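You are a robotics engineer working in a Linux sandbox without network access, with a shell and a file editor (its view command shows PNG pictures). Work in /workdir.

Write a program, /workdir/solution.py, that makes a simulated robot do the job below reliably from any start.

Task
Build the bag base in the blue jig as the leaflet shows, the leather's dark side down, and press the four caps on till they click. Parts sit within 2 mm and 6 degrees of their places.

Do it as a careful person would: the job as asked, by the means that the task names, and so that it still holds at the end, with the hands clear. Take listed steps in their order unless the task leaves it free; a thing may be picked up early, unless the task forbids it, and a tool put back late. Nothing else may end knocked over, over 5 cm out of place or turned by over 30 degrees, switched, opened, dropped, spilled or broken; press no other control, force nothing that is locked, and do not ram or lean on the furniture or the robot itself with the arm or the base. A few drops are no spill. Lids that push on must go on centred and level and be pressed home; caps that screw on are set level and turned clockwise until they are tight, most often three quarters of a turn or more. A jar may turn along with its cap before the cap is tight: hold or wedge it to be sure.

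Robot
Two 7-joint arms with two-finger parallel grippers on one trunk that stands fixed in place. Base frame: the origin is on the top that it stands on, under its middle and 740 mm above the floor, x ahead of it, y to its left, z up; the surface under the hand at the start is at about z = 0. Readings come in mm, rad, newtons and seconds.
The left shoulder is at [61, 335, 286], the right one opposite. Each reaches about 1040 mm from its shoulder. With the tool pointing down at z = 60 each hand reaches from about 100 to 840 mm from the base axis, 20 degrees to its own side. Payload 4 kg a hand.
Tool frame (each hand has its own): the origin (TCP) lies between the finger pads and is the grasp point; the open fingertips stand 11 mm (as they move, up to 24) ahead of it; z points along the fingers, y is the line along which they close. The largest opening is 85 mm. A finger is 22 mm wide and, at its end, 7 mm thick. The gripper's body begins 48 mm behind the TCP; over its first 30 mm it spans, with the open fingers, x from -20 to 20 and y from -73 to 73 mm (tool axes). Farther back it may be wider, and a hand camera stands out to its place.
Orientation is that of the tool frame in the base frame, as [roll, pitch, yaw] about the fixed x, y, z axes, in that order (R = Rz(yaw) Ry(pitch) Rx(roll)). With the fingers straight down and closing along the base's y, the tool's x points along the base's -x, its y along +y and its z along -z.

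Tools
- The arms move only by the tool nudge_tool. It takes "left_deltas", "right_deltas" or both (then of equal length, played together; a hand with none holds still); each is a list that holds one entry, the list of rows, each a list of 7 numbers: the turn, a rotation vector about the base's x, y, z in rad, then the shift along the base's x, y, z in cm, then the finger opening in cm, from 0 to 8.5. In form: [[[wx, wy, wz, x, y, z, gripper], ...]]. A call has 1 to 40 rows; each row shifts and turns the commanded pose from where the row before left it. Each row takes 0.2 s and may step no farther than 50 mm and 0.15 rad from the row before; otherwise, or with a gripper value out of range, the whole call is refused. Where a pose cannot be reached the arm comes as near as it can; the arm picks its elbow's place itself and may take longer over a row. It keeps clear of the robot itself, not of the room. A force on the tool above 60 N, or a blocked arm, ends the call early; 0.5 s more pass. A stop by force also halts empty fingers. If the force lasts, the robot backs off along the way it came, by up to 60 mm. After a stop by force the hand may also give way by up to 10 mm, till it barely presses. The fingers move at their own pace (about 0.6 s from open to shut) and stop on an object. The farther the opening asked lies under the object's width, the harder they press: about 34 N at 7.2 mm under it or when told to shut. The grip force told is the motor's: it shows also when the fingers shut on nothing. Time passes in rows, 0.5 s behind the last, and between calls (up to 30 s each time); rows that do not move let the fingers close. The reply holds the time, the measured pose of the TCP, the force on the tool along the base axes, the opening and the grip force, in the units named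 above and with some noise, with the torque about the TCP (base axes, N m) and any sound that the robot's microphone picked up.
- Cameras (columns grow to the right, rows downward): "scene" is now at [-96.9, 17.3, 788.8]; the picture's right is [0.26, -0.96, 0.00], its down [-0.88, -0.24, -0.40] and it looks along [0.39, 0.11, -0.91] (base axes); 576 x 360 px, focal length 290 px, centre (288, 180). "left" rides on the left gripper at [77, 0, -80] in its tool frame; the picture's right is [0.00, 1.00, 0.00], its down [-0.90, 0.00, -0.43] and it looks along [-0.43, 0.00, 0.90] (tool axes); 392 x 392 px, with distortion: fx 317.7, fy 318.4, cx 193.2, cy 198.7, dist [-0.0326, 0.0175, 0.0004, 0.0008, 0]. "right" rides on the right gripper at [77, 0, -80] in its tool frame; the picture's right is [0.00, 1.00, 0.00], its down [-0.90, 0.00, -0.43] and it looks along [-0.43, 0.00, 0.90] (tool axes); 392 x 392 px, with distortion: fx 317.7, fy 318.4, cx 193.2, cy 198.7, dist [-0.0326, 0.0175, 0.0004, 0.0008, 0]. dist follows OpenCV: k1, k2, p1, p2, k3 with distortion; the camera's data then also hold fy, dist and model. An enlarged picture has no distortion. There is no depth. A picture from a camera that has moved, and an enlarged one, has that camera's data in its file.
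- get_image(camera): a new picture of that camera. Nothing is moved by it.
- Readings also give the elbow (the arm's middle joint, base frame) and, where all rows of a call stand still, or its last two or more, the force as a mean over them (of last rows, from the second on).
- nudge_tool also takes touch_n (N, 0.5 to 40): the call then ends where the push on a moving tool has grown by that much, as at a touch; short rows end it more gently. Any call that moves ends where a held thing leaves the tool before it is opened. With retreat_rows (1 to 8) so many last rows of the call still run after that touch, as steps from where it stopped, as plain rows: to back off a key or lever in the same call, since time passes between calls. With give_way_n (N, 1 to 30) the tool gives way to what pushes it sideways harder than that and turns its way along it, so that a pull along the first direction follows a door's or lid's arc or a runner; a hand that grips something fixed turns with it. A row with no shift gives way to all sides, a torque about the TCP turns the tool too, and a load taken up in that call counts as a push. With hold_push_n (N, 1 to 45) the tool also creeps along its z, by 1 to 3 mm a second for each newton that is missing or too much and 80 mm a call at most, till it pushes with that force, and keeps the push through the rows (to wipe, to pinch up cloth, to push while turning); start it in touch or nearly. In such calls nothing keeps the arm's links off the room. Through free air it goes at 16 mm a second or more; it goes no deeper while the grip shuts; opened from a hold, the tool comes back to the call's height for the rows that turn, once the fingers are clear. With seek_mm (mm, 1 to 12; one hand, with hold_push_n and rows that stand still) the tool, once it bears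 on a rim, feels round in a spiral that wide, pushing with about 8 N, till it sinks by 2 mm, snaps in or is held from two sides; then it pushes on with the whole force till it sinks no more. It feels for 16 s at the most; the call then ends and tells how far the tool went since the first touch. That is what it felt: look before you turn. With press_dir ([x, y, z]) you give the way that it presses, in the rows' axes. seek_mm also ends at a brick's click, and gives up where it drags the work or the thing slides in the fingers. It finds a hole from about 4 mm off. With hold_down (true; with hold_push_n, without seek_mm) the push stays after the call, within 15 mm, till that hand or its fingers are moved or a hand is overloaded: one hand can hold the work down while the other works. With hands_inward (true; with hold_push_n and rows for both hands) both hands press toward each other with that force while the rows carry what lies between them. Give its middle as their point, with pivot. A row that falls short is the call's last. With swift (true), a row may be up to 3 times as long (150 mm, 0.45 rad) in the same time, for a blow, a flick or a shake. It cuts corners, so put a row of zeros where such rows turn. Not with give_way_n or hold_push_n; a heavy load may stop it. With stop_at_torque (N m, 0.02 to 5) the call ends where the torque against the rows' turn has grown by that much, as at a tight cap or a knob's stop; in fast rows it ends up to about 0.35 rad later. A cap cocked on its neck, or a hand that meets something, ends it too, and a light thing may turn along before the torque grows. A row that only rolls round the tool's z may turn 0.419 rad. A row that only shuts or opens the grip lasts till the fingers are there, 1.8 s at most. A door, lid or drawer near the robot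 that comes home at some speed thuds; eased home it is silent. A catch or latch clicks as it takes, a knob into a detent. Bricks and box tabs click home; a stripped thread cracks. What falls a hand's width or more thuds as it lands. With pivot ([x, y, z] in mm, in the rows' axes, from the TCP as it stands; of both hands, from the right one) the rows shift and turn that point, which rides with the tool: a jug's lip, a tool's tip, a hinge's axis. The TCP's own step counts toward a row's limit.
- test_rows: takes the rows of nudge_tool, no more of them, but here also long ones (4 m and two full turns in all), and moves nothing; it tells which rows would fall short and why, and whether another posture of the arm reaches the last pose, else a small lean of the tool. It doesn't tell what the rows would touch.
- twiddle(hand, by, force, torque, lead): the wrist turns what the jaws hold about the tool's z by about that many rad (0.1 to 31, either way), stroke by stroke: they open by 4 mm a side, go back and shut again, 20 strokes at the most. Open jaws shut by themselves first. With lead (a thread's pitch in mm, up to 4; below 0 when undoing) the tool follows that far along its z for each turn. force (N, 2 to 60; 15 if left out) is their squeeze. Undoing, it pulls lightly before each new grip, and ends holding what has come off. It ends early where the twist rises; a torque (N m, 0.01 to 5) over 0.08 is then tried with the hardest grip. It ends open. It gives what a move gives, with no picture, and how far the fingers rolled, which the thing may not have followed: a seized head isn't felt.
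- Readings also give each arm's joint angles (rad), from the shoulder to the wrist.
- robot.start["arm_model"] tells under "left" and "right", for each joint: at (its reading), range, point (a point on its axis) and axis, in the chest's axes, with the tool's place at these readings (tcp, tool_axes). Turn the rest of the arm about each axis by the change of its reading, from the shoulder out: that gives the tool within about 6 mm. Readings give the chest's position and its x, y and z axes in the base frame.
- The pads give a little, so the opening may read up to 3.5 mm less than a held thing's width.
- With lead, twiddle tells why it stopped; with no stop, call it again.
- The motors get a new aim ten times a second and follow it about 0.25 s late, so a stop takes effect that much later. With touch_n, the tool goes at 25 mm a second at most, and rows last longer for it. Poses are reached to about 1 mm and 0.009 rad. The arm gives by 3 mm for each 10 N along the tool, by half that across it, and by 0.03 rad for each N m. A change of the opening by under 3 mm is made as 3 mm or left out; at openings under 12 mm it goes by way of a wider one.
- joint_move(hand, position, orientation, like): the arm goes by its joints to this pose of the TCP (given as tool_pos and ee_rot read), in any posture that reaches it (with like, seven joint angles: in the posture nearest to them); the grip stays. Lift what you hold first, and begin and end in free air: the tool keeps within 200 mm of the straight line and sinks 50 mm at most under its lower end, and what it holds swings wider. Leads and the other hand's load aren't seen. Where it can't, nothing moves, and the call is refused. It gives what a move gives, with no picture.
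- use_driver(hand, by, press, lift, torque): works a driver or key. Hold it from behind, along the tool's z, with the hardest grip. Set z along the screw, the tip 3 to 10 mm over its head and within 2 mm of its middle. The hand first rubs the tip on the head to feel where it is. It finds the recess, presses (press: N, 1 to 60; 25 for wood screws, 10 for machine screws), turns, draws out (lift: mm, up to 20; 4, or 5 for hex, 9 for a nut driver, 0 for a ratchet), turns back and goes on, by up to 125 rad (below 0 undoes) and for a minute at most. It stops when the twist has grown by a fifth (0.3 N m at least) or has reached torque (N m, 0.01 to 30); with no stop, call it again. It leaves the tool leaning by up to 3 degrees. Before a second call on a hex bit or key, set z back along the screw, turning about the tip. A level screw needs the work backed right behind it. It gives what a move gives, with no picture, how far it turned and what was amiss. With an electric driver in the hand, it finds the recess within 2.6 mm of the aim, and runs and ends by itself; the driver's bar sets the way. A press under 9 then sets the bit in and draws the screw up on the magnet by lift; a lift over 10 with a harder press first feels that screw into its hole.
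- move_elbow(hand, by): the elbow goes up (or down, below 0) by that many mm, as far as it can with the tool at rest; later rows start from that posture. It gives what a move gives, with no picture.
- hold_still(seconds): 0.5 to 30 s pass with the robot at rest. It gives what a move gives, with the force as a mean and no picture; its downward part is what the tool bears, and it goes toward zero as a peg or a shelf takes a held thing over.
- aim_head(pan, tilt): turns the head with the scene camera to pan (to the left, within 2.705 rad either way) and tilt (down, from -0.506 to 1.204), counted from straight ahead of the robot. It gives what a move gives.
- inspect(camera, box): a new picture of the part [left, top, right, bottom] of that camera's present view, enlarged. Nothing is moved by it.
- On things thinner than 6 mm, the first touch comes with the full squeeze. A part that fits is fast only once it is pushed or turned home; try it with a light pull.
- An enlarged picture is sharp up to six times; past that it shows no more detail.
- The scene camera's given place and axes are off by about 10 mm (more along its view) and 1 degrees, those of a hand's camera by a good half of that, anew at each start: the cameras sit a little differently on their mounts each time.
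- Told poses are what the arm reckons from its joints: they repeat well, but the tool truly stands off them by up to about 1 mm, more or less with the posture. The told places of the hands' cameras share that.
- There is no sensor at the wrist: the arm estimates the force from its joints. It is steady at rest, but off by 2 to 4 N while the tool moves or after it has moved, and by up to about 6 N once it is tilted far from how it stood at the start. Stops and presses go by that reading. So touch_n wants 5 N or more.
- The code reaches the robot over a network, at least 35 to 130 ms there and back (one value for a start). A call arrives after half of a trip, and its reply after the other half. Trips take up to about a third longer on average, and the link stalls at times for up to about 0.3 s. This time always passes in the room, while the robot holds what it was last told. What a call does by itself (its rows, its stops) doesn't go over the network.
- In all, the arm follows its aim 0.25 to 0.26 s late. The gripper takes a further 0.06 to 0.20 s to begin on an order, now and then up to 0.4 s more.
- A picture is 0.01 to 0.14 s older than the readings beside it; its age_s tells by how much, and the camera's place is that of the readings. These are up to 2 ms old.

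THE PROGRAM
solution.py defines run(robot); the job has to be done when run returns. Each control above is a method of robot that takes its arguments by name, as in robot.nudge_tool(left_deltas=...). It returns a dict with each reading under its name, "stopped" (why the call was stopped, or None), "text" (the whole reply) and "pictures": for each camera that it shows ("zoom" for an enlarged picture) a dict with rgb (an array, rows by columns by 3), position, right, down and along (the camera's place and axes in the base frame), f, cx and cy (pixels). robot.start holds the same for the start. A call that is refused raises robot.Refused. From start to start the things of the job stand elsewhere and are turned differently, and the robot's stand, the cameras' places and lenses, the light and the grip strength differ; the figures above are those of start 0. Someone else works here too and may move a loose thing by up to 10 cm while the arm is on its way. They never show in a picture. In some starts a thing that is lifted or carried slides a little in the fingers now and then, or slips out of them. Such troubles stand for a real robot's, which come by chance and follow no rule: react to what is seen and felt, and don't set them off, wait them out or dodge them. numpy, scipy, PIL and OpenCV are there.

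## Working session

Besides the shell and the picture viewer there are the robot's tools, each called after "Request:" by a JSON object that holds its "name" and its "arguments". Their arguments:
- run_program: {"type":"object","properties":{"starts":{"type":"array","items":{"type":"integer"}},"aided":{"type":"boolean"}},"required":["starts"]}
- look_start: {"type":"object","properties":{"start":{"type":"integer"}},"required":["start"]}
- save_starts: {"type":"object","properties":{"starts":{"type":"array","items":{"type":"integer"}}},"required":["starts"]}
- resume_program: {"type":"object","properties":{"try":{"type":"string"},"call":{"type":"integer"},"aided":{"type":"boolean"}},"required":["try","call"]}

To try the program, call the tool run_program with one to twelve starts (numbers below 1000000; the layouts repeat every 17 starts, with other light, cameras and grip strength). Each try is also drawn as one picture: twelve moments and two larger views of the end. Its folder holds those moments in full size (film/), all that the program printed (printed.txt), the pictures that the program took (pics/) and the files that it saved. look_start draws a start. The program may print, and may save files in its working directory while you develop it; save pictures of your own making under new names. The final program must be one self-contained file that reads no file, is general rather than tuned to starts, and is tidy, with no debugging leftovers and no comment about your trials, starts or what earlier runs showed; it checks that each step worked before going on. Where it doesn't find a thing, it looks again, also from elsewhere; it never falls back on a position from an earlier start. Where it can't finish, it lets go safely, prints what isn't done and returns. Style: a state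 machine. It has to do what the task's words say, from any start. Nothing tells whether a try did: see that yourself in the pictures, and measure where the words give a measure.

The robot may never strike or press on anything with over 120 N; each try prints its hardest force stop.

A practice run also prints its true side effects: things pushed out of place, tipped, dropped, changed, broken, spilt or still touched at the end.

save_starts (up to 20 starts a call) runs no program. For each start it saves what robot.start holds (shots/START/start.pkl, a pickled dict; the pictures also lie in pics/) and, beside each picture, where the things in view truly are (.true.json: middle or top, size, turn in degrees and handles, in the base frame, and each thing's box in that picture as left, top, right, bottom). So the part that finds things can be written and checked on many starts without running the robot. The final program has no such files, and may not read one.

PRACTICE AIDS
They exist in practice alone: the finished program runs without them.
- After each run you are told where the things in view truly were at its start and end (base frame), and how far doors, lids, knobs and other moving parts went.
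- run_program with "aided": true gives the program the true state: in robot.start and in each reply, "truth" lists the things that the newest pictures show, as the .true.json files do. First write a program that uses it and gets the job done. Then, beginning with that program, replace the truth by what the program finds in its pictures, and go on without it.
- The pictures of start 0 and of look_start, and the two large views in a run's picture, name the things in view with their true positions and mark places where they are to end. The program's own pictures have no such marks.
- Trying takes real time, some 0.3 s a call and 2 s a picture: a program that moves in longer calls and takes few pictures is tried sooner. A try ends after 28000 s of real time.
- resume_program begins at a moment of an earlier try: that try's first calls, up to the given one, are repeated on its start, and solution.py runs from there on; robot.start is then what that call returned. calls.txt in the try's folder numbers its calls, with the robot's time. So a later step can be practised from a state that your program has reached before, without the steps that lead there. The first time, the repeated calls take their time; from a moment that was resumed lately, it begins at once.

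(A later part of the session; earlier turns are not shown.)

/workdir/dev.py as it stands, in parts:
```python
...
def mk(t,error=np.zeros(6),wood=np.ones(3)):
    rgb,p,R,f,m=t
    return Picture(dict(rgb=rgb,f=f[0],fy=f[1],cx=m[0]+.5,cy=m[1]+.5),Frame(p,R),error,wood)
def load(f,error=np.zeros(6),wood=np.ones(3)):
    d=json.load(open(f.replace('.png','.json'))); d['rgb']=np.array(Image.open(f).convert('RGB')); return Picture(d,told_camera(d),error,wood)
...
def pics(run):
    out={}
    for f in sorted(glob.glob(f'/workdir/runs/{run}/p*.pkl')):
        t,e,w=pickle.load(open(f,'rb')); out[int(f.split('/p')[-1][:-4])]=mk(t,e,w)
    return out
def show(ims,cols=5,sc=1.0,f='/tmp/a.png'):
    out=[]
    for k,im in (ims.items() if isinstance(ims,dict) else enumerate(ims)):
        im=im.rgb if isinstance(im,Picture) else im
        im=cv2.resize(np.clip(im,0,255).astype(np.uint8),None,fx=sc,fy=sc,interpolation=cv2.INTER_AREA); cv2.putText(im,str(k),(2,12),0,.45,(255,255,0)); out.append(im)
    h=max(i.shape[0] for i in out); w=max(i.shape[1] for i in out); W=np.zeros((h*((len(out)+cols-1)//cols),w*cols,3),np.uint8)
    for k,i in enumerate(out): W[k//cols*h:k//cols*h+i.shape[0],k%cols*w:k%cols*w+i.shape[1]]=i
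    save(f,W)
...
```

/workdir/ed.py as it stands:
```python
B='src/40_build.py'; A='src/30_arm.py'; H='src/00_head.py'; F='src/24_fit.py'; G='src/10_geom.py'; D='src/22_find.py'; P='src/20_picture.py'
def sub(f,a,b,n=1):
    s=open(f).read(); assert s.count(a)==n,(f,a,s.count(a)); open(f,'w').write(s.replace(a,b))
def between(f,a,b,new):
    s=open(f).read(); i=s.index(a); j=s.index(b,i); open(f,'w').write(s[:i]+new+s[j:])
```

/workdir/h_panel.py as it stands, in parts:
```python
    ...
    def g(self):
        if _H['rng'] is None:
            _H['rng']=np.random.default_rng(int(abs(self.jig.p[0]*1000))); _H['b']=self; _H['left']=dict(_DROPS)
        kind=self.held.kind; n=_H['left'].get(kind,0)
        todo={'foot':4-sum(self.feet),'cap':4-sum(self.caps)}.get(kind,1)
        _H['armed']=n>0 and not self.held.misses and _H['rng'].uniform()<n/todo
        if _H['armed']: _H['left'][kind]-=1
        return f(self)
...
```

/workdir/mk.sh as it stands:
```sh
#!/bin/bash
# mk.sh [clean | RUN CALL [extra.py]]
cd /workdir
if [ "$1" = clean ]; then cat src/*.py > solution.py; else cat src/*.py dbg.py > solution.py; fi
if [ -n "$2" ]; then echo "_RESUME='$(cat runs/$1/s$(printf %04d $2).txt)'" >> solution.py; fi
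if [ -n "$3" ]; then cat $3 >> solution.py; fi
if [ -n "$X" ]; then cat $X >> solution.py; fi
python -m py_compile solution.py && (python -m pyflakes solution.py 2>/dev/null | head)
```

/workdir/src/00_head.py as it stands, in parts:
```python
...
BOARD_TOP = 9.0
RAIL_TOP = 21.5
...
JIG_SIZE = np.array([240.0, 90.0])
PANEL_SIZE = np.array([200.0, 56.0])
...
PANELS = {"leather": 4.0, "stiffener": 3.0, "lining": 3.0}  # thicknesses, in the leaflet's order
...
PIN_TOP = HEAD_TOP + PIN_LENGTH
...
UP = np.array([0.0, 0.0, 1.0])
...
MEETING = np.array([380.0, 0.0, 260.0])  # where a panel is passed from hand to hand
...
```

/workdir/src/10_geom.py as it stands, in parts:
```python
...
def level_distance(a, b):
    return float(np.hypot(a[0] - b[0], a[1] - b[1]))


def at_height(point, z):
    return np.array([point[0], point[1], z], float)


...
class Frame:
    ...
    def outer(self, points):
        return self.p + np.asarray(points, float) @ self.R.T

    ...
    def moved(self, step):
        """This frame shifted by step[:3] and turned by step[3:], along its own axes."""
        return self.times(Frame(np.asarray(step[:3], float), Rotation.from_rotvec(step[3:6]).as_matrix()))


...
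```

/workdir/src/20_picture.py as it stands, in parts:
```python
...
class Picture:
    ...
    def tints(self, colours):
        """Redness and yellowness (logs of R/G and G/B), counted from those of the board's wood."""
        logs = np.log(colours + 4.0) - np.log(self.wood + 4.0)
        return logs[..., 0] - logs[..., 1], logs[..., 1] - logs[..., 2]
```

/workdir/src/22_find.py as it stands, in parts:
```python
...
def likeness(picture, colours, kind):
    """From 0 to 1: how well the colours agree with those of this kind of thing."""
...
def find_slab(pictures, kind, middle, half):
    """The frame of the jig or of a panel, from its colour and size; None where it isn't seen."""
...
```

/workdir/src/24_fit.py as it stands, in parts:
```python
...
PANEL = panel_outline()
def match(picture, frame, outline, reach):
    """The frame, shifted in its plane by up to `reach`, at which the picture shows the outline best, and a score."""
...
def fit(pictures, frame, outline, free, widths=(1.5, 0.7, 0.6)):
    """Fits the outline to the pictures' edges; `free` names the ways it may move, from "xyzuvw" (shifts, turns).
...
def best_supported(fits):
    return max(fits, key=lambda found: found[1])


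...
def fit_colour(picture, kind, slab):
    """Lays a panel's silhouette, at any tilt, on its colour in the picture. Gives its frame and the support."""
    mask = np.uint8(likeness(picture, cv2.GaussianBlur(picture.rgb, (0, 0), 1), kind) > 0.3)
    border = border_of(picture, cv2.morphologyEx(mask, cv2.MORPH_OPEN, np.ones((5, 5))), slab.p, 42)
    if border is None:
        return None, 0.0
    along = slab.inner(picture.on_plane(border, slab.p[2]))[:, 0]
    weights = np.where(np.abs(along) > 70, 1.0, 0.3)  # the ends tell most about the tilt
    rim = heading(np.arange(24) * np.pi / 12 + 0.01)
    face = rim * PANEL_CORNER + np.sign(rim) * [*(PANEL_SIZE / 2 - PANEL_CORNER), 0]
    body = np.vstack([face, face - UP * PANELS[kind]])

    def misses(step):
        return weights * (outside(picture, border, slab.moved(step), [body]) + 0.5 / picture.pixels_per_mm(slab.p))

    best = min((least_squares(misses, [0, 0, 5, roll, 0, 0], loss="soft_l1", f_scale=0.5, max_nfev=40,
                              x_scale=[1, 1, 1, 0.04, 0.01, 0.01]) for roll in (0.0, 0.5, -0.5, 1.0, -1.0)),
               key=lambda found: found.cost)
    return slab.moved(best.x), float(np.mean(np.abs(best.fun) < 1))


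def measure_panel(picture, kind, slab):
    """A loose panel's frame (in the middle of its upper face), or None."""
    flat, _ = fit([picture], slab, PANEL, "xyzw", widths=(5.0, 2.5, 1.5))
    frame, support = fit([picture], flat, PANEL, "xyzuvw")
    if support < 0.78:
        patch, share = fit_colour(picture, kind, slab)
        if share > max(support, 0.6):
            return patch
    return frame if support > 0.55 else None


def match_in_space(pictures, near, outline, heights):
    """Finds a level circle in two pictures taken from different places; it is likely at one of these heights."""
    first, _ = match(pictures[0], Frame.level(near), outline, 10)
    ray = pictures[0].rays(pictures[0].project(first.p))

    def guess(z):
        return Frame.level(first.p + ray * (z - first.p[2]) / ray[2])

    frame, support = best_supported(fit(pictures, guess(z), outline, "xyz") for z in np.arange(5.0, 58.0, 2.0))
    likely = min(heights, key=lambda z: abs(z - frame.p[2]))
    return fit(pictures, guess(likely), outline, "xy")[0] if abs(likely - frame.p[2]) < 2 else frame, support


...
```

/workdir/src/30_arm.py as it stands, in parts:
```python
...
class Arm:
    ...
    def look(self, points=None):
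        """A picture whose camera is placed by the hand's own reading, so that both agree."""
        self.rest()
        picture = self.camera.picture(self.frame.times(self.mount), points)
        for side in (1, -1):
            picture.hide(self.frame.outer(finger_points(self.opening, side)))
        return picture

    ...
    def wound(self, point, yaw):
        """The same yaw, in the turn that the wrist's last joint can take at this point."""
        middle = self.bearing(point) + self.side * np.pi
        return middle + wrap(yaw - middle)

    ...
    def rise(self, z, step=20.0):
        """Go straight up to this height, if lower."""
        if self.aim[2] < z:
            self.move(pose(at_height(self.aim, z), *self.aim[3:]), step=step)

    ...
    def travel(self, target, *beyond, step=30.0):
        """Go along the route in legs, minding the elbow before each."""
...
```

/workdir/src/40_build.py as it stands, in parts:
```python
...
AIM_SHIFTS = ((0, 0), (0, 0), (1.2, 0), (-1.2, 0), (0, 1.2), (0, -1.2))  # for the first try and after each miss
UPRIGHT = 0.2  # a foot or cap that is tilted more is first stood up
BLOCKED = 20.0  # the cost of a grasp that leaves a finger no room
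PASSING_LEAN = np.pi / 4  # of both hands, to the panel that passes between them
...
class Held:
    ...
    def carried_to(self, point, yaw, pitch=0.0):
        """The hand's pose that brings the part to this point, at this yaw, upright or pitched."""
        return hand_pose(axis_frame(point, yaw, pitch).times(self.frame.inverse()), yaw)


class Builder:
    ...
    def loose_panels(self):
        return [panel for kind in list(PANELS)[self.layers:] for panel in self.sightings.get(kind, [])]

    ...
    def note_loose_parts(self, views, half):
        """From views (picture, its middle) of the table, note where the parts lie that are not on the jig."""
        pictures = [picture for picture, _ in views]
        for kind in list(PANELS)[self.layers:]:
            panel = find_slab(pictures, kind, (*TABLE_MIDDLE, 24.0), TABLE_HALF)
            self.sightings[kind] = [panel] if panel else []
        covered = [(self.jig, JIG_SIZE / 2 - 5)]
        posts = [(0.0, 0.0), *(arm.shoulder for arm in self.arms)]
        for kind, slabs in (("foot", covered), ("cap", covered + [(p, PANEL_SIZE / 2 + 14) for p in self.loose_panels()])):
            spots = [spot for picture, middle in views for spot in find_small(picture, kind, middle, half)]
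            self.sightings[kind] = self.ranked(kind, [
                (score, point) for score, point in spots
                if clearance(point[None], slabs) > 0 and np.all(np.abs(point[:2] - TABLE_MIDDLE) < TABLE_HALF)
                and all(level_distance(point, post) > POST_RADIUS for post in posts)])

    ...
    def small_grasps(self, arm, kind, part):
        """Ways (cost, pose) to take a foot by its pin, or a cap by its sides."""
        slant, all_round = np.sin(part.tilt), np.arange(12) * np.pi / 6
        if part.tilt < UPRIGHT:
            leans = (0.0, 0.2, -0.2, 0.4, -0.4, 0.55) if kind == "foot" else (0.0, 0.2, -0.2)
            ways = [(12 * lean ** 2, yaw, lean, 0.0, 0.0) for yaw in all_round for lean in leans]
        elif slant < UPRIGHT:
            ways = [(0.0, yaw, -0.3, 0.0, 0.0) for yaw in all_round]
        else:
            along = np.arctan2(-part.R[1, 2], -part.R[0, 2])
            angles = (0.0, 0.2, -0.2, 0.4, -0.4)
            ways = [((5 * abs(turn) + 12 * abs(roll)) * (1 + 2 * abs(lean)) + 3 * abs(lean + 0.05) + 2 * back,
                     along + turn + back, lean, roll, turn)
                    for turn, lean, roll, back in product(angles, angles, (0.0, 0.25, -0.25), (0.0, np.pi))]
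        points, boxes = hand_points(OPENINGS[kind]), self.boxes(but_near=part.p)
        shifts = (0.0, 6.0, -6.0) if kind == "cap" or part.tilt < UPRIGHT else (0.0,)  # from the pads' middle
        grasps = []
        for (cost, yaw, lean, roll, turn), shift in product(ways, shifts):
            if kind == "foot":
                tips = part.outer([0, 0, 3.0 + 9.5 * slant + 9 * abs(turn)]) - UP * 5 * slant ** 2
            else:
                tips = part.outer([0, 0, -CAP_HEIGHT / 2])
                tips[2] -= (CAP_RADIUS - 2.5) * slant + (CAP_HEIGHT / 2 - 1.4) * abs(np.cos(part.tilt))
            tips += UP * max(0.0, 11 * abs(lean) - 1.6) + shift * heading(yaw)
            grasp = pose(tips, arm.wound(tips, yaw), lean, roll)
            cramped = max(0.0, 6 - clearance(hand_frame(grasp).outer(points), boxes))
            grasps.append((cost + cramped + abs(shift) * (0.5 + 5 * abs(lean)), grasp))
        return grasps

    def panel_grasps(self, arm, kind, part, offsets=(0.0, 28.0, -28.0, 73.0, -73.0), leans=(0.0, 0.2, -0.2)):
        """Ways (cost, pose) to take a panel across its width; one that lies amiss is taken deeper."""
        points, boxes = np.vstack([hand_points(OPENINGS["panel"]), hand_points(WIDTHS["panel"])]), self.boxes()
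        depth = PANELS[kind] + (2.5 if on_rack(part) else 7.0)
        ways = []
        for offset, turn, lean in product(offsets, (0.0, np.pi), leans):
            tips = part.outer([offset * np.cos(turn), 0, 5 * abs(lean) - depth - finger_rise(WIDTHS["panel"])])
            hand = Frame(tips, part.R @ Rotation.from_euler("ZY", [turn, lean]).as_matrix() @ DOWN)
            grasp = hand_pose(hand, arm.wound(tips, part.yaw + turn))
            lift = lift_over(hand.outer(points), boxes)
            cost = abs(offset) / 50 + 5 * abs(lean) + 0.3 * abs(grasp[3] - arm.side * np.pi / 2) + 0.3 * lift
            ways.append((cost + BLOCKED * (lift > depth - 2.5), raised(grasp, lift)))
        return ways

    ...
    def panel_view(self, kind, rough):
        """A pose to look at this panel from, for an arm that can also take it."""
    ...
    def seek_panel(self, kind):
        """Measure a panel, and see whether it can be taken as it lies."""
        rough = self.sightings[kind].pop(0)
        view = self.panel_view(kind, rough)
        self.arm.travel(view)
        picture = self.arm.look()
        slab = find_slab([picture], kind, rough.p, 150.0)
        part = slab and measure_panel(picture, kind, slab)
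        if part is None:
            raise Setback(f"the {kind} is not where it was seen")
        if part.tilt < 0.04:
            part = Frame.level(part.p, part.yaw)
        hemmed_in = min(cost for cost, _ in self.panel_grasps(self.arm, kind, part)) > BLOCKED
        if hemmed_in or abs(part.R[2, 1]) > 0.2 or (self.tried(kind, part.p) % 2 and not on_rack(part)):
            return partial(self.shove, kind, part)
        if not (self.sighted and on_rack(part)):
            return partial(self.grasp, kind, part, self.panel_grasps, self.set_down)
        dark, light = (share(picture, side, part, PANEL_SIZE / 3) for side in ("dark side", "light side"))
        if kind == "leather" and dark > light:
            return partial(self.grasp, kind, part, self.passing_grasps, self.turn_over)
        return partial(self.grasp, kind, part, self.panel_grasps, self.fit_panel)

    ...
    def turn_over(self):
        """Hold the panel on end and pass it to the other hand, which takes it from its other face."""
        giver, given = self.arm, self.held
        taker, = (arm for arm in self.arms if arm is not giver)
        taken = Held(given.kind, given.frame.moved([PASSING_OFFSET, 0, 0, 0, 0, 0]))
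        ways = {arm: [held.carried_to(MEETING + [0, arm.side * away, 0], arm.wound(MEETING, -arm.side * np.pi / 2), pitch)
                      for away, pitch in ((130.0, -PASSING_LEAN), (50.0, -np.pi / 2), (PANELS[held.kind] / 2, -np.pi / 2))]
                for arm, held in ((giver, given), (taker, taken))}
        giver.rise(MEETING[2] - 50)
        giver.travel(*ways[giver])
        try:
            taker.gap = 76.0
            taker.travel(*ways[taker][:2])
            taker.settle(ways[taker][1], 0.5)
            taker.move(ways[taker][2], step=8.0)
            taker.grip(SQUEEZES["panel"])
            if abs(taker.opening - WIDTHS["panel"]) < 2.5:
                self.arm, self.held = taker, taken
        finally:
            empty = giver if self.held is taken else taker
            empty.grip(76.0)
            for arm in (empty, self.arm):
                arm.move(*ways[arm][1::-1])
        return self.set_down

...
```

View /tmp/a.png

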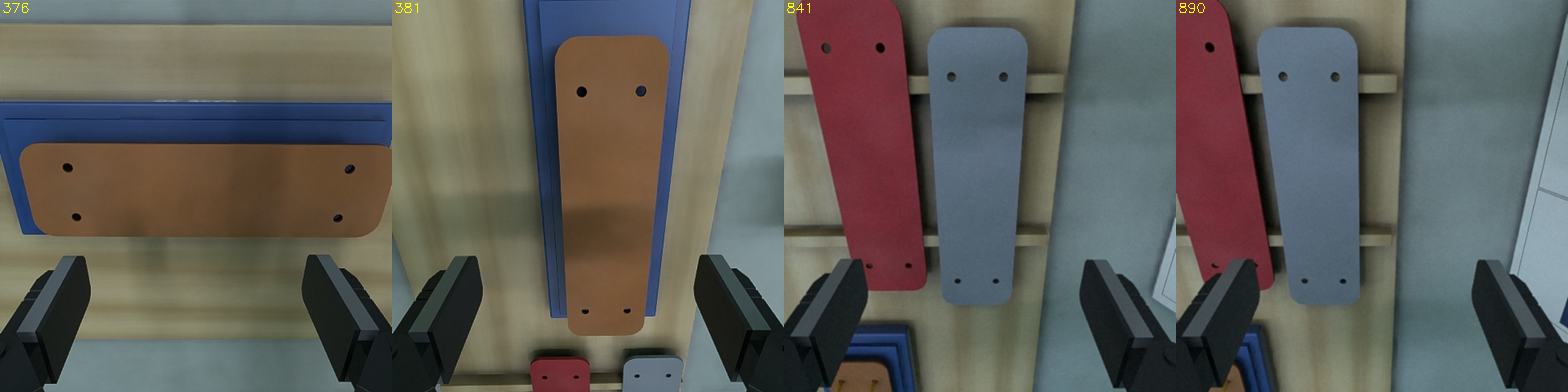

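```bash
cd /workdir && grep -n "grasp\|grip\|feel\|measure_panel" runs/045_start80/log.txt | awk -F'[][]' '$2>690 && $2<1200' | cut -c1-200 | sed 's/  */ /g'; ls runs/045_start80 | grep -v "^[ps][0-9]"; grep -i "side\|spoil\|buck" runs/045_start80/*.txt | grep -v "^runs/045_start80/s[0-9]" | head
```

```text
486:[707] measure_panel stiffener -> F([171.61 270.98 22.74] yaw 89.88 tilt 0.4)
487:[707] == grasp right 848.7 4 1 0 
490:[714] feel [171.76 197.71 14.46] False [171.62 198.24 14.17 -1.57 0.2 -0. ] [0.1, -1.3, -0.9] 68.5
491:[715] grip (50.0,) 56.1 27.8
495:[719] grip (64.1,) 64.5 0.0
498:[721] grip (74.5,) 74.4 0.3
515:[751] measure_panel stiffener -> F([219.82 129.34 40.67] yaw 89.47 tilt 9.6)
516:[751] == grasp right 906.9 4 1 0 
519:[756] feel [220.55 126.58 27.31] False [219.49 126.57 26.54 -1.58 -0.17 -0.01] [0.6, -2.2, -1.0] 68.5
520:[757] grip (50.0,) 56.1 22.1
523:[764] feel [349.41 266.86 -3.92] True [348.71 267.29 7.7 -1.58 -0.01 -0. ] [-0.3, -2.9, -0.7] 56.1
524:[766] grip (68.0,) 68.8 0.1
539:[788] measure_panel stiffener -> F([348.93 267.75 23.59] yaw 89.45 tilt 0.2)
540:[788] == grasp right 949.8 4 1 0 
543:[792] feel [348.93 267.75 13.83] False [348.84 267.85 12.5 -1.58 0. -0. ] [0.9, -1.1, -1.0] 68.5
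544:[793] grip (50.0,) 56.1 24.8
548:[797] grip (64.1,) 64.8 0.1
551:[799] grip (74.8,) 74.7 0.1
571:[841] measure_panel stiffener -> F([327.52 255.95 23.77] yaw 89.42 tilt 0.3)
572:[841] == grasp right 1007.8 4 1 0 
575:[846] feel [327.5 254.94 18.48] False [327.64 255.1 16.6 -1.58 0. 0. ] [0.1, -2.1, 0.0] 67.9
576:[847] grip (50.0,) 49.9 0.7
579:[849] grip (59.9,) 60.1 0.0
599:[890] measure_panel stiffener -> F([327.45 255.84 23.83] yaw 89.32 tilt 0.1)
600:[890] == grasp right 1061.3 4 1 0 
603:[896] feel [328.35 255.67 18.36] False [328.14 255.48 16.5 -1.58 -0. 0. ] [0.7, -1.5, -0.7] 67.9
604:[897] grip (50.0,) 50.5 0.4
607:[899] grip (60.5,) 60.5 0.0
640:[1015] measure_panel stiffener -> F([328.46 255.95 23.83] yaw 89.35 tilt 0.0)
641:[1015] == grasp right 1214.0 4 1 0 
644:[1021] feel [328.82 226.87 16.64] False [328.09 227.95 17. -1.58 -0. -0. ] [2.0, -1.1, -0.9] 68.5
645:[1022] grip (50.0,) 50.5 0.3
648:[1024] grip (60.5,) 60.5 0.0
667:[1066] measure_panel stiffener -> F([328.43 255.52 23.42] yaw 89.40 tilt 0.1)
670:[1069] feel [280.58 176.02 17.42] False [278.9 176.14 14.1 -3.15 0. -0. ] [0.7, -2.0, 0.0] 0.0
671:[1070] feel [327.58 175.52 17.42] False [327.5 175.94 14.3 -3.15 0. -0. ] [0.6, -1.0, -0.2] 0.0
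691:[1119] measure_panel stiffener -> F([345.18 261.84 24.59] yaw 106.02 tilt 0.1)
692:[1119] == grasp left 1344.1 4 1 0 
695:[1126] feel [336.32 288.88 15.39] False [337.48 288.48 16.18 1.85 0.2 0. ] [-1.3, -0.5, 0.0] 67.9
696:[1127] grip (50.0,) 56.1 25.2
702:[1138] feel [218.59 31.54 24.43] True [220.32 31.55 32.35 1.57 0.2 -0. ] [-0.1, -0.6, 2.0] 56.1
704:[1140] grip (68.0,) 67.9 0.1
719:[1170] measure_panel lining -> F([248.08 264.13 23.29] yaw 102.24 tilt 0.5)
720:[1170] == grasp right 1406.3 4 2 0 
723:[1174] feel [248.08 264.13 13.53] False [247.75 263.72 12.6 -1.36 -0. -0. ] [1.0, -1.4, -0.4] 68.5
724:[1175] grip (50.0,) 56.1 22.2
728:[1179] grip (64.1,) 64.8 0.1
731:[1181] grip (74.8,) 74.7 0.1
calls.txt
elbow.txt
film
film.png
log.txt
pics
printed.txt
solution.py
```

```bash
cd /workdir && python - <<'E'
from dev import *
p=pics('045_start80')[381]
for z in (24,28,40,51):
    slab=find_slab([p],'leather',np.array([229,10,z]),150.0)
    print(z,slab and (slab.p,slab.yaw))
    if slab:
        flat,s=fit([p],slab,PANEL,"xyzw",widths=(5.0,2.5,1.5)); print('  ',flat.p,s)
        f,s=fit([p],flat,PANEL,"xyzuvw"); print('  ',f.p,s)
        print('  ',fit_colour(p,'leather',slab))
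c=cv2.GaussianBlur(p.rgb,(0,0),1)
r,y=p.tints(c); print(r[100:300:40,220],y[100:300:40,220],p.wood)
show([p.rgb,np.dstack([likeness(p,c,'leather')*255]*3)])
E
```

```text
24 (array([217.,  44.,  24.]), 1.572)
   [219.53  32.46  52.06] 0.5645161290322581
   [219.51  32.37  52.13] 0.5645161290322581
   (None, 0.0)
28 (array([217.,  42.,  28.]), 1.572)
   [219.55  31.86  52.31] 0.5766129032258065
   [219.52  31.74  52.31] 0.5725806451612904
   (None, 0.0)
40 (array([219.,  10.,  40.]), 1.572)
   [219.4   10.54  51.76] 0.9653846153846154
   [219.43  10.54  51.84] 0.9576923076923077
   (Frame(p=array([219.63,  10.61,  51.74]), R=array([[ 0.  , -1.  ,  0.01],
       [ 1.  ,  0.  ,  0.01],
       [-0.01,  0.01,  1.  ]])), 1.0)
51 (array([219.,  10.,  51.]), 1.572)
   [219.4   10.54  51.76] 0.9615384615384616
   [219.43  10.54  51.84] 0.9576923076923077
   (Frame(p=array([219.62,  10.62,  51.68]), R=array([[ 0.  , -1.  ,  0.01],
       [ 1.  ,  0.  ,  0.01],
       [-0.01,  0.01,  1.  ]])), 1.0)
[0.22 0.25 0.27 0.24 0.26] [0.05 0.13 0.17 0.17 0.15] [120.09 114.44  89.88]
```

View /tmp/a.png

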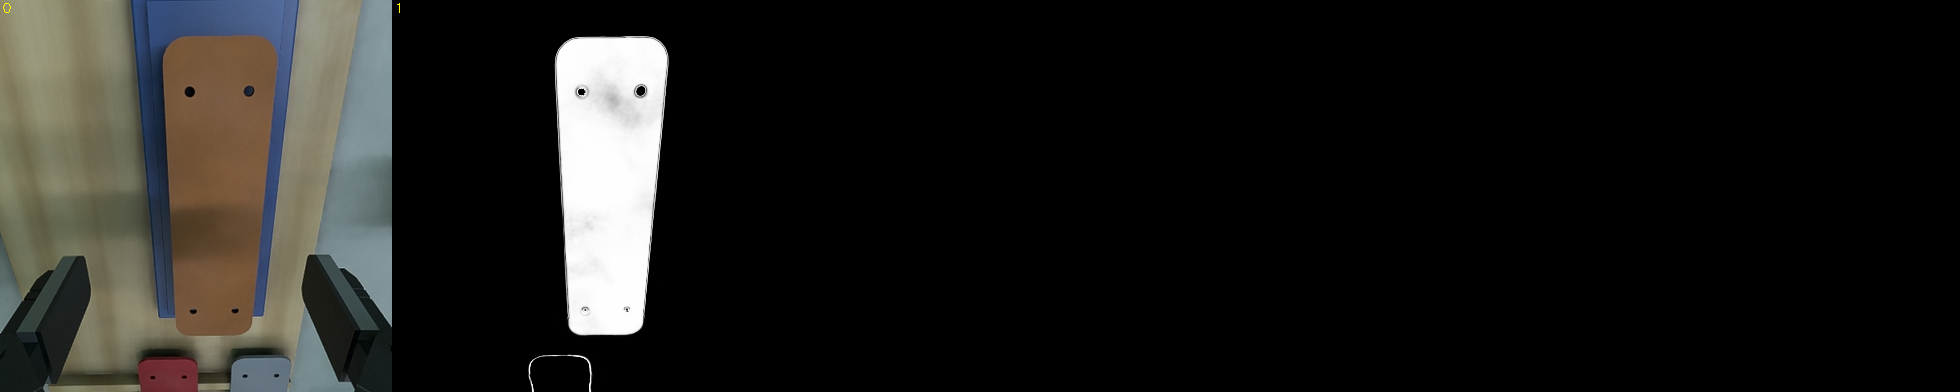

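```bash
cd /workdir && cp -r src src_bak7 && cat ed.py && cat > e13.py <<'E'
from ed import *
sub(B,'''            ways = [((5 * abs(turn) + 12 * abs(roll)) * (1 + 2 * abs(lean)) + 3 * abs(lean + 0.05) + 2 * back,
                     along + turn + back, lean, roll, turn)
''','''            ways = [((5 * abs(turn) + 12 * abs(roll)) * (1 + 2 * abs(lean)) + 3 * abs(lean + 0.05) + 2 * back,
                     along + turn + back, lean, roll, 9 * abs(turn) + 10 * max(0.0, lean * np.cos(back)))
''')
sub(B,'''        for (cost, yaw, lean, roll, turn), shift in product(ways, shifts):
            if kind == "foot":
                tips = part.outer([0, 0, 3.0 + 9.5 * slant + 9 * abs(turn)]) - UP * 5 * slant ** 2
''','''        for (cost, yaw, lean, roll, off_head), shift in product(ways, shifts):
            if kind == "foot":
                tips = part.outer([0, 0, 3.0 + 9.5 * slant + off_head]) - UP * 5 * slant ** 2
''')
sub(B,'BLOCKED * (lift > depth - 2.5)','BLOCKED * (lift > depth - 3.7)')
sub(B,'''        slab = find_slab([picture], kind, rough.p, 150.0)
        part = slab and measure_panel(picture, kind, slab)
''','''        part = measure_panel(picture, kind, rough.p)
''')
between(F if False else 'src/24_fit.py','def measure_panel(','def match_in_space(','''def measure_panel(picture, kind, near):
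    """A loose panel's frame (in the middle of its upper face), or None. It may lie on the rack, the pins or the board."""
    found = [(None, 0.55)]
    for z in (RAIL_TOP, PIN_TOP, BOARD_TOP):
        slab = find_slab([picture], kind, at_height(near, z + PANELS[kind]), 150.0)
        if slab is None:
            continue
        flat, _ = fit([picture], slab, PANEL, "xyzw", widths=(5.0, 2.5, 1.5))
        found.append(fit([picture], flat, PANEL, "xyzuvw"))
        if found[-1][1] < 0.78:
            found.append(fit_colour(picture, kind, slab))
        if best_supported(found)[1] >= 0.78:
            break
    return best_supported(found)[0]


''')
E
python e13.py; grep -n "def measure_panel" -A18 src/24_fit.py
```

```text
B='src/40_build.py'; A='src/30_arm.py'; H='src/00_head.py'; F='src/24_fit.py'; G='src/10_geom.py'; D='src/22_find.py'; P='src/20_picture.py'
def sub(f,a,b,n=1):
    s=open(f).read(); assert s.count(a)==n,(f,a,s.count(a)); open(f,'w').write(s.replace(a,b))
def between(f,a,b,new):
    s=open(f).read(); i=s.index(a); j=s.index(b,i); open(f,'w').write(s[:i]+new+s[j:])
265:def measure_panel(picture, kind, near):
266-    """A loose panel's frame (in the middle of its upper face), or None. It may lie on the rack, the pins or the board."""
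267-    found = [(None, 0.55)]
268-    for z in (RAIL_TOP, PIN_TOP, BOARD_TOP):
269-        slab = find_slab([picture], kind, at_height(near, z + PANELS[kind]), 150.0)
270-        if slab is None:
271-            continue
272-        flat, _ = fit([picture], slab, PANEL, "xyzw", widths=(5.0, 2.5, 1.5))
273-        found.append(fit([picture], flat, PANEL, "xyzuvw"))
274-        if found[-1][1] < 0.78:
275-            found.append(fit_colour(picture, kind, slab))
276-        if best_supported(found)[1] >= 0.78:
277-            break
278-    return best_supported(found)[0]
279-
280-
281-def match_in_space(pictures, near, outline, heights):
282-    """Finds a level circle in two pictures taken from different places; it is likely at one of these heights."""
283-    first, _ = match(pictures[0], Frame.level(near), outline, 10)
```

```bash
cd /workdir && cat > t_pan.py <<'E'
from dev import *
import re,sys,time,os
for run in sorted(glob.glob('runs/045_*')+glob.glob('runs/044_*'))[int(sys.argv[1])::2]:
    truth={}
    for l in open(run+'/log.txt'):
        for m in re.finditer(r'(leather|stiffener|lining)\((-?[\d.]+),(-?[\d.]+),(-?[\d.]+) y(-?[\d.]+) t([\d.]+)\)',l): truth[m[1]]=np.array(m.groups()[1:],float)
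        m=re.match(r'\[(\d+)\]\s+measure_panel (\w+) -> (.*)',l)
        if not m: continue
        t,e,w=pickle.load(open(f'{run}/p{int(m[1]):04d}.pkl','rb')); p=mk(t,e,w); kind=m[2]
        old=None if m[3]=='None' else np.array(re.findall(r'-?\d+\.?\d*',m[3]),float)
        near=old[:3] if old is not None else truth[kind][:3]
        t0=time.time(); f=measure_panel(p,kind,near+[5,-5,0]); dt=time.time()-t0
        new=None if f is None else np.array([*f.p,np.degrees(f.yaw),np.degrees(f.tilt)])
        if old is None or new is None or np.abs(new-old)[[0,1,2,4]].max()>1.2: print(run[5:],m[1],kind,'old',old,'new',new,'truth',truth.get(kind),'%.1fs'%dt,flush=True)
E
(python t_pan.py 0 > /tmp/p0.txt 2>&1 &) ; timeout 560 python t_pan.py 1 > /tmp/p1.txt 2>&1; sleep 5; cat /tmp/p0.txt /tmp/p1.txt | sed 's/  */ /g'
```

```text
044_start18 664 stiffener old None new [219.09 126.76 40.2 89.95 6.01] truth [219. 126. 37. -90. 7.] 0.1s
044_start23 544 stiffener old [219.14 188.47 42.74 90.62 8.2 ] new None truth [219. 188. 40. -89. 8.] 0.5s
045_start71 782 stiffener old [234.27 181.61 42.27 89.84 8.5 ] new [234.47 181.82 42.61 90.34 9.72] truth [234. 181. 41. -90. 9.] 0.2s
045_start71 985 lining old None new [221.76 58.57 50.74 90.34 0.17] truth [222. 58. 49. -90. 0.] 0.2s
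045_start73 290 leather old [334.58 65.93 189.09 92.78 24.7 ] new [323.36 44.78 177.94 83.8 68.28] truth [277. 182. 26. -87. 0.] 0.3s
044_start21 1749 lining old [191.72 200.65 195.7 77.59 49.1 ] new [215.76 116.92 45.65 87.7 4.06] truth [217. 195. 37. -90. 10.] 0.4s
044_start21 1782 lining old [214.23 151.45 106.53 86.17 49.8 ] new [231.38 206.32 191.81 80.84 16.97] truth [217. 195. 37. -90. 10.] 0.4s
044_start21 1818 lining old [227.88 206.42 191.64 84.17 98.4 ] new [218.84 207.36 191.44 89.62 20.48] truth [217. 195. 37. -90. 10.] 0.3s
044_start21 1853 lining old [214.11 130.28 57.05 88.35 25.3 ] new [218.04 211.1 189.65 87.14 15.44] truth [217. 195. 37. -90. 10.] 0.3s
044_start21 1889 lining old [227.57 210.19 189.84 88.85 15.8 ] new [216.32 195.54 39.45 89.72 10.82] truth [217. 195. 37. -90. 10.] 0.4s
044_start21 1929 lining old [214.11 145.48 58.92 89.08 32.1 ] new [217.14 194.76 38.53 89.51 10.35] truth [217. 195. 37. -90. 10.] 0.5s
045_start74 289 leather old None new [326.42 203.61 208.34 100.58 57.54] truth [236. 193. 40. -89. 8.] 0.3s
045_start76 595 leather old [220.53 -63.82 32.59 89.95 7.4 ] new [225.63 68.43 207.25 85.23 91.68] truth [220. -47. 34. -90. 0.] 0.6s
045_start76 674 stiffener old None new [219.4 264.59 27.49 90.04 1.32] truth [219. 274. 25. -90. 4.] 0.4s
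045_start80 381 leather old None new [219.43 10.54 51.84 89.72 0.3 ] truth [219. 11. 49. -90. 0.] 0.2s
045_start80 409 leather old None new [219.41 10.21 52.09 89.75 0.33] truth [219. 11. 49. -90. 0.] 0.2s
045_start80 437 leather old None new [219.22 10.79 51.18 89.87 0.76] truth [219. 11. 49. -90. 0.] 0.4s
045_start80 465 leather old None new [219.11 10.69 51.35 89.82 0.84] truth [219. 11. 49. -90. 0.] 0.3s
045_start80 493 leather old None new [219.3 10.57 51.9 89.93 1.02] truth [219. 11. 49. -90. 0.] 0.3s
045_start80 521 leather old None new [218.94 10.56 51.48 89.99 1.08] truth [219. 11. 49. -90. 0.] 0.3s
045_start80 549 leather old None new [219.27 10.58 51.95 89.82 0.34] truth [219. 11. 49. -90. 0.] 0.2s
```

```bash
cd /workdir && python - <<'E'
from dev import *
ims={}
for run,k,kind,near in (('045_start73',290,'leather',(277,182,26)),('045_start74',289,'leather',(236,193,40)),('045_start76',595,'leather',(220,-50,34)),('044_start23',544,'stiffener',(219,188,40)),('044_start21',1749,'lining',(217,195,37)),('044_start21',1782,'lining',(217,195,37))):
    t,e,w=pickle.load(open(f'runs/{run}/p{k:04d}.pkl','rb')); p=mk(t,e,w); ims[run[-2:]+'_'+str(k)]=p
    print(run,k)
    for z in (RAIL_TOP,PIN_TOP,BOARD_TOP):
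        slab=find_slab([p],kind,at_height(near,z+3),150.0)
        if not slab: print('  none'); continue
        flat,s=fit([p],slab,PANEL,"xyzw",widths=(5.0,2.5,1.5))
        f,s=fit([p],flat,PANEL,"xyzuvw"); g,sg=fit_colour(p,kind,slab)
        print('  ',slab.p,'fit',f.p,round(np.degrees(f.tilt),1),round(s,2),'col',g and (g.p,round(np.degrees(g.tilt),1)),round(sg,2))
show(ims,cols=3)
E
```

```text
045_start73 290
   [275.  202.   24.5] fit [274.98 204.26  26.98] 2.8 0.51 col (array([298.1 , 124.24,  86.72]), np.float64(33.5)) 0.94
   [285. 206.  50.] fit [281.91 207.1   37.94] 3.1 0.42 col None 0.0
   [271. 202.  12.] fit [264.89 200.39   2.73] 6.9 0.51 col (array([273.69, 202.  ,  17.19]), np.float64(8.0)) 0.83
045_start74 289
   [252.  253.   24.5] fit [258.82 234.24  69.64] 10.3 0.42 col (array([327.33, 159.64, 187.47]), np.float64(59.9)) 1.0
  none
   [236. 279.  12.] fit [239.25 282.04  28.15] 6.1 0.16 col (array([316.78, 219.69, 164.15]), np.float64(68.1)) 0.69
045_start76 595
   [220.  -60.   24.5] fit [220.18 -51.14  37.44] 0.1 0.63 col (array([220.61, -63.81,  31.98]), np.float64(7.3)) 0.75
   [220. -48.  50.] fit [220.19 -50.11  37.65] 0.5 0.62 col (array([222.03, 112.65, 186.65]), np.float64(85.6)) 1.0
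   [220. -68.  12.] fit [220.19 -46.44  37.31] 0.1 0.79 col (array([220.51, -63.81,  31.88]), np.float64(6.9)) 0.74
044_start23 544
   [221.  156.   24.5] fit [219.13 166.49  46.15] 8.6 0.55 col (array([235.73, 218.9 , 134.09]), np.float64(66.7)) 1.0
   [219. 186.  50.] fit [219.14 188.47  42.73] 8.2 0.98 col None 0.0
   [213.  90.  12.] fit [213.26  90.46   5.14] 3.9 0.25 col None 0.0
044_start21 1749
   [217.  131.   24.5] fit [216.38 147.64  50.17] 4.2 0.29 col (array([214.02, 210.77, 190.04]), np.float64(22.6)) 1.0
   [217. 193.  50.] fit [216.68 195.14  39.49] 10.8 0.9 col None 0.0
   [223. 181.  12.] fit [219.13 182.94  22.76] 8.6 0.46 col None 0.0
044_start21 1782
   [219.  155.   24.5] fit [216.33 168.44  45.08] 10.8 0.55 col (array([220.02, 191.77,  59.15]), np.float64(9.5)) 1.0
   [217. 193.  50.] fit [216.63 195.4   39.69] 10.7 0.9 col None 0.0
   [223. 181.  12.] fit [220.2  184.06  14.43] 6.3 0.47 col None 0.0
```

View /tmp/a.png

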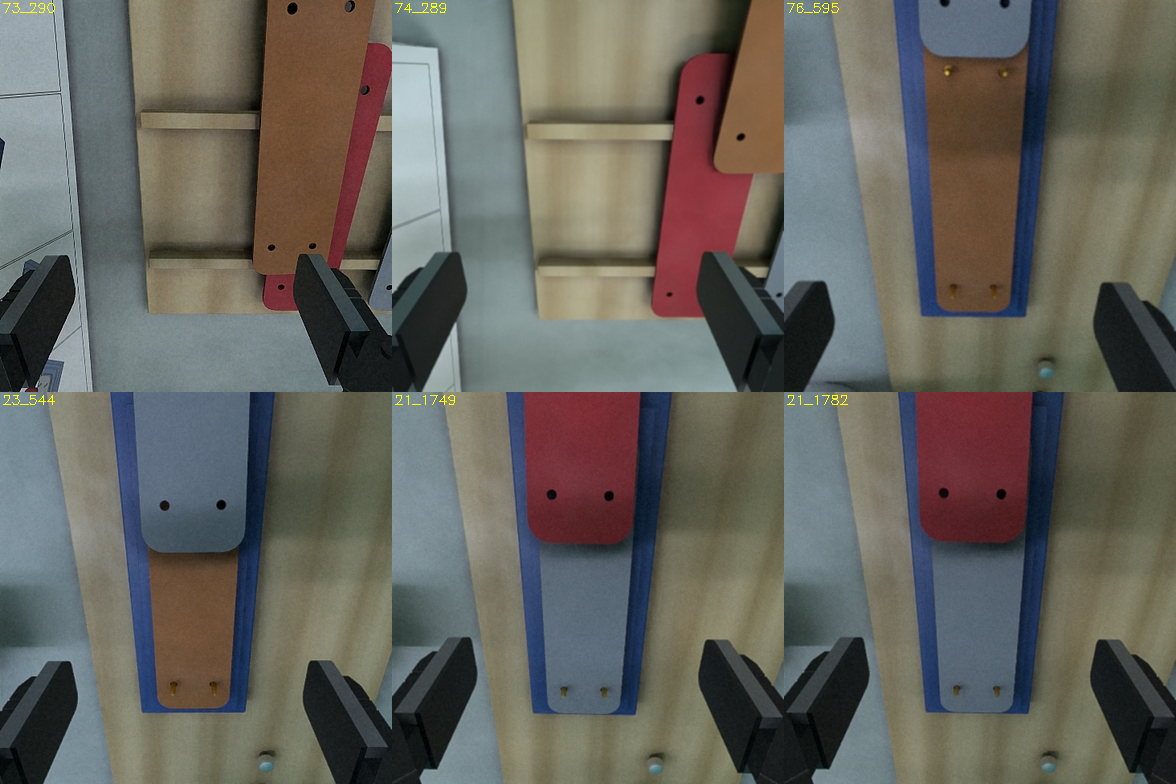

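```bash
cd /workdir && cat > e14.py <<'E'
from ed import *
between(F,'def measure_panel(','def match_in_space(','''def measure_panel(picture, kind, near):
    """The frame of a panel (in the middle of its upper face) on the rack, the pins or the board, or None."""
    middles = [at_height(near, z + PANELS[kind]) for z in (RAIL_TOP, PIN_TOP, BOARD_TOP)]
    slabs = list(filter(None, (find_slab([picture], kind, middle, 150.0) for middle in middles)))
    flats = [fit([picture], slab, PANEL, "xyzw", widths=(5.0, 2.5, 1.5))[0] for slab in slabs]
    found = [(None, 0.55), *(fit([picture], flat, PANEL, "xyzuvw") for flat in flats)]
    if best_supported(found)[1] < 0.78:
        found += [fit_colour(picture, kind, slab) for slab in slabs]
    return best_supported(found)[0]


''')
sub(F,'''    return slab.moved(best.x), float(np.mean(np.abs(best.fun) < 1))
''','''    panel = slab.moved(best.x)
    return panel, float(np.mean(np.abs(best.fun) < 1) * (0 < panel.p[2] < PIN_TOP + 10))
''')
sub(B,'''        view = self.panel_view(kind, rough)
        self.arm.travel(view)
        picture = self.arm.look()
        part = measure_panel(picture, kind, rough.p)
''','''        for _ in range(3):
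            view, aimed_at = self.panel_view(kind, rough), rough.p
            self.arm.travel(view)
            picture = self.arm.look()
            rough = find_slab([picture], kind, rough.p, 150.0) or rough
            if level_distance(rough.p, aimed_at) < 25:
                break
        part = measure_panel(picture, kind, rough.p)
''')
E
python e14.py; sed -i 's/near=old\[:3\] if old is not None else truth\[kind\]\[:3\]/near=old[:3] if old is not None and old[2]<55 else truth[kind][:3]/' t_pan.py
(python t_pan.py 0 > /tmp/p0.txt 2>&1 &) ; timeout 560 python t_pan.py 1 > /tmp/p1.txt 2>&1; sleep 15; cat /tmp/p0.txt /tmp/p1.txt | sed 's/  */ /g'
```

```text
044_start18 664 stiffener old None new [219.09 126.76 40.2 89.95 6.01] truth [219. 126. 37. -90. 7.] 0.4s
044_start23 544 stiffener old [219.14 188.47 42.74 90.62 8.2 ] new None truth [219. 188. 40. -89. 8.] 0.5s
044_start63 977 stiffener old [221.85 40.75 47.25 90.53 5.2 ] new [221.65 40.79 49.39 90.43 4.96] truth [221. 41. 46. -90. 5.] 0.5s
045_start18 794 lining old [219.14 -7.21 48.33 90.03 4.1 ] new [218.57 -7.07 49.96 89.74 4.44] truth [219. -8. 47. -90. 4.] 0.5s
045_start71 782 stiffener old [234.27 181.61 42.27 89.84 8.5 ] new [234.47 181.82 42.61 90.34 9.72] truth [234. 181. 41. -90. 9.] 0.8s
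045_start71 985 lining old None new [221.76 58.57 50.74 90.34 0.17] truth [222. 58. 49. -90. 0.] 0.4s
045_start73 290 leather old [334.58 65.93 189.09 92.78 24.7 ] new None truth [277. 182. 26. -87. 0.] 1.0s
045_start77 863 lining old [218.84 16.06 48.47 89.15 4.2 ] new [218.64 16.26 51.2 88.97 5.05] truth [219. 16. 48. -91. 4.] 0.5s
045_start79 574 stiffener old [219.37 142.94 32.27 89.65 4.4 ] new [219.08 142.76 34.31 89.49 3.46] truth [219. 142. 32. -90. 4.] 0.4s
044_start21 1749 lining old [191.72 200.65 195.7 77.59 49.1 ] new None truth [217. 195. 37. -90. 10.] 0.7s
044_start21 1782 lining old [214.23 151.45 106.53 86.17 49.8 ] new None truth [217. 195. 37. -90. 10.] 0.5s
044_start21 1818 lining old [227.88 206.42 191.64 84.17 98.4 ] new None truth [217. 195. 37. -90. 10.] 0.7s
044_start21 1853 lining old [214.11 130.28 57.05 88.35 25.3 ] new [215.63 117.16 45.59 87.32 3.17] truth [217. 195. 37. -90. 10.] 0.8s
044_start21 1889 lining old [227.57 210.19 189.84 88.85 15.8 ] new [214.47 118.14 52.25 88.02 13.38] truth [217. 195. 37. -90. 10.] 0.7s
044_start21 1929 lining old [214.11 145.48 58.92 89.08 32.1 ] new [217.17 195.05 37.83 89.67 10.08] truth [217. 195. 37. -90. 10.] 1.3s
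045_start74 289 leather old None new None truth [236. 193. 40. -89. 8.] 0.8s
045_start76 595 leather old [220.53 -63.82 32.59 89.95 7.4 ] new [220.19 -46.45 37.3 89.69 0.15] truth [220. -47. 34. -90. 0.] 0.5s
045_start76 674 stiffener old None new [219.4 264.59 27.49 90.04 1.32] truth [219. 274. 25. -90. 4.] 0.4s
045_start80 381 leather old None new [219.43 10.54 51.84 89.72 0.3 ] truth [219. 11. 49. -90. 0.] 0.4s
045_start80 409 leather old None new [219.41 10.21 52.09 89.75 0.33] truth [219. 11. 49. -90. 0.] 0.4s
045_start80 437 leather old None new [219.22 10.79 51.18 89.87 0.76] truth [219. 11. 49. -90. 0.] 0.7s
045_start80 465 leather old None new [219.11 10.69 51.35 89.82 0.84] truth [219. 11. 49. -90. 0.] 0.6s
045_start80 493 leather old None new [219.3 10.57 51.9 89.93 1.02] truth [219. 11. 49. -90. 0.] 0.6s
045_start80 521 leather old None new [218.94 10.56 51.48 89.99 1.08] truth [219. 11. 49. -90. 0.] 0.5s
045_start80 549 leather old None new [219.27 10.58 51.95 89.82 0.34] truth [219. 11. 49. -90. 0.] 0.4s
045_start80 1212 lining old [220.02 158.61 34.37 90.34 10.6 ] new [220.02 158.93 36.9 89.96 9.35] truth [220. 160. 34. -90. 10.] 0.4s
```

```bash
cd /workdir && awk 'length>120{print FILENAME": "FNR": "$0}' src/*.py
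```

```text
src/24_fit.py: 238:     bounds = np.array([(-np.inf, np.inf)] * 2 + [(0, 60), (-np.inf, np.inf), (-2.1, 2.1)]).T  # it cannot stand on its pin
src/40_build.py: 139:         for kind, slabs in (("foot", covered), ("cap", covered + [(p, PANEL_SIZE / 2 + 14) for p in self.loose_panels()])):
src/40_build.py: 398:         for turn, shift in ((0.0, 50.0), (0.0, -50.0), (1.0, 0.0), (-np.pi / 2, -50.0), (-np.pi / 2, 50.0), (-0.8, 0.0)):
src/40_build.py: 663:         ways = {arm: [held.carried_to(MEETING + [0, arm.side * away, 0], arm.wound(MEETING, -arm.side * np.pi / 2), pitch)
src/40_build.py: 664:                       for away, pitch in ((130.0, -PASSING_LEAN), (50.0, -np.pi / 2), (PANELS[held.kind] / 2, -np.pi / 2))]
```

```bash
cd /workdir && cat > e15.py <<'E'
from ed import *
sub(F,'''    bounds = np.array([(-np.inf, np.inf)] * 2 + [(0, 60), (-np.inf, np.inf), (-2.1, 2.1)]).T  # it cannot stand on its pin
''','''    free = (-np.inf, np.inf)
    bounds = np.transpose([free, free, (0, 60), free, (-2.1, 2.1)])  # it cannot stand on its pin
''')
sub(B,'''        covered = [(self.jig, JIG_SIZE / 2 - 5)]
''','''        jig, panels = [(self.jig, JIG_SIZE / 2 - 5)], [(panel, PANEL_SIZE / 2 + 14) for panel in self.loose_panels()]
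''')
sub(B,'''(("foot", covered), ("cap", covered + [(p, PANEL_SIZE / 2 + 14) for p in self.loose_panels()])):''','''(("foot", jig), ("cap", jig + panels)):''')
sub(B,'''        for turn, shift in ((0.0, 50.0), (0.0, -50.0), (1.0, 0.0), (-np.pi / 2, -50.0), (-np.pi / 2, 50.0), (-0.8, 0.0)):
''','''        for turn, shift in CALIBRATION_VIEWS:
''')
sub(B,'''UPRIGHT = 0.2 ''','''CALIBRATION_VIEWS = ((0, 50), (0, -50), (1.0, 0), (-np.pi / 2, -50), (-np.pi / 2, 50), (-0.8, 0))  # turn, shift
UPRIGHT = 0.2 ''')
between(B,'''        ways = {arm: [held.carried_to(MEETING''','''        giver.rise(MEETING''','''        stations = ((130.0, -PASSING_LEAN), (50.0, -np.pi / 2), (PANELS[given.kind] / 2, -np.pi / 2))  # away, pitch
        ways = {arm: [held.carried_to(MEETING + [0, arm.side * away, 0], arm.wound(MEETING, -arm.side * np.pi / 2),
                                      pitch) for away, pitch in stations]
                for arm, held in ((giver, given), (taker, taken))}
''')
E
python e15.py; awk 'length>120{print FILENAME": "FNR": "$0}' src/*.py; X=h_drop.py ./mk.sh
```

```text
(no output)
```

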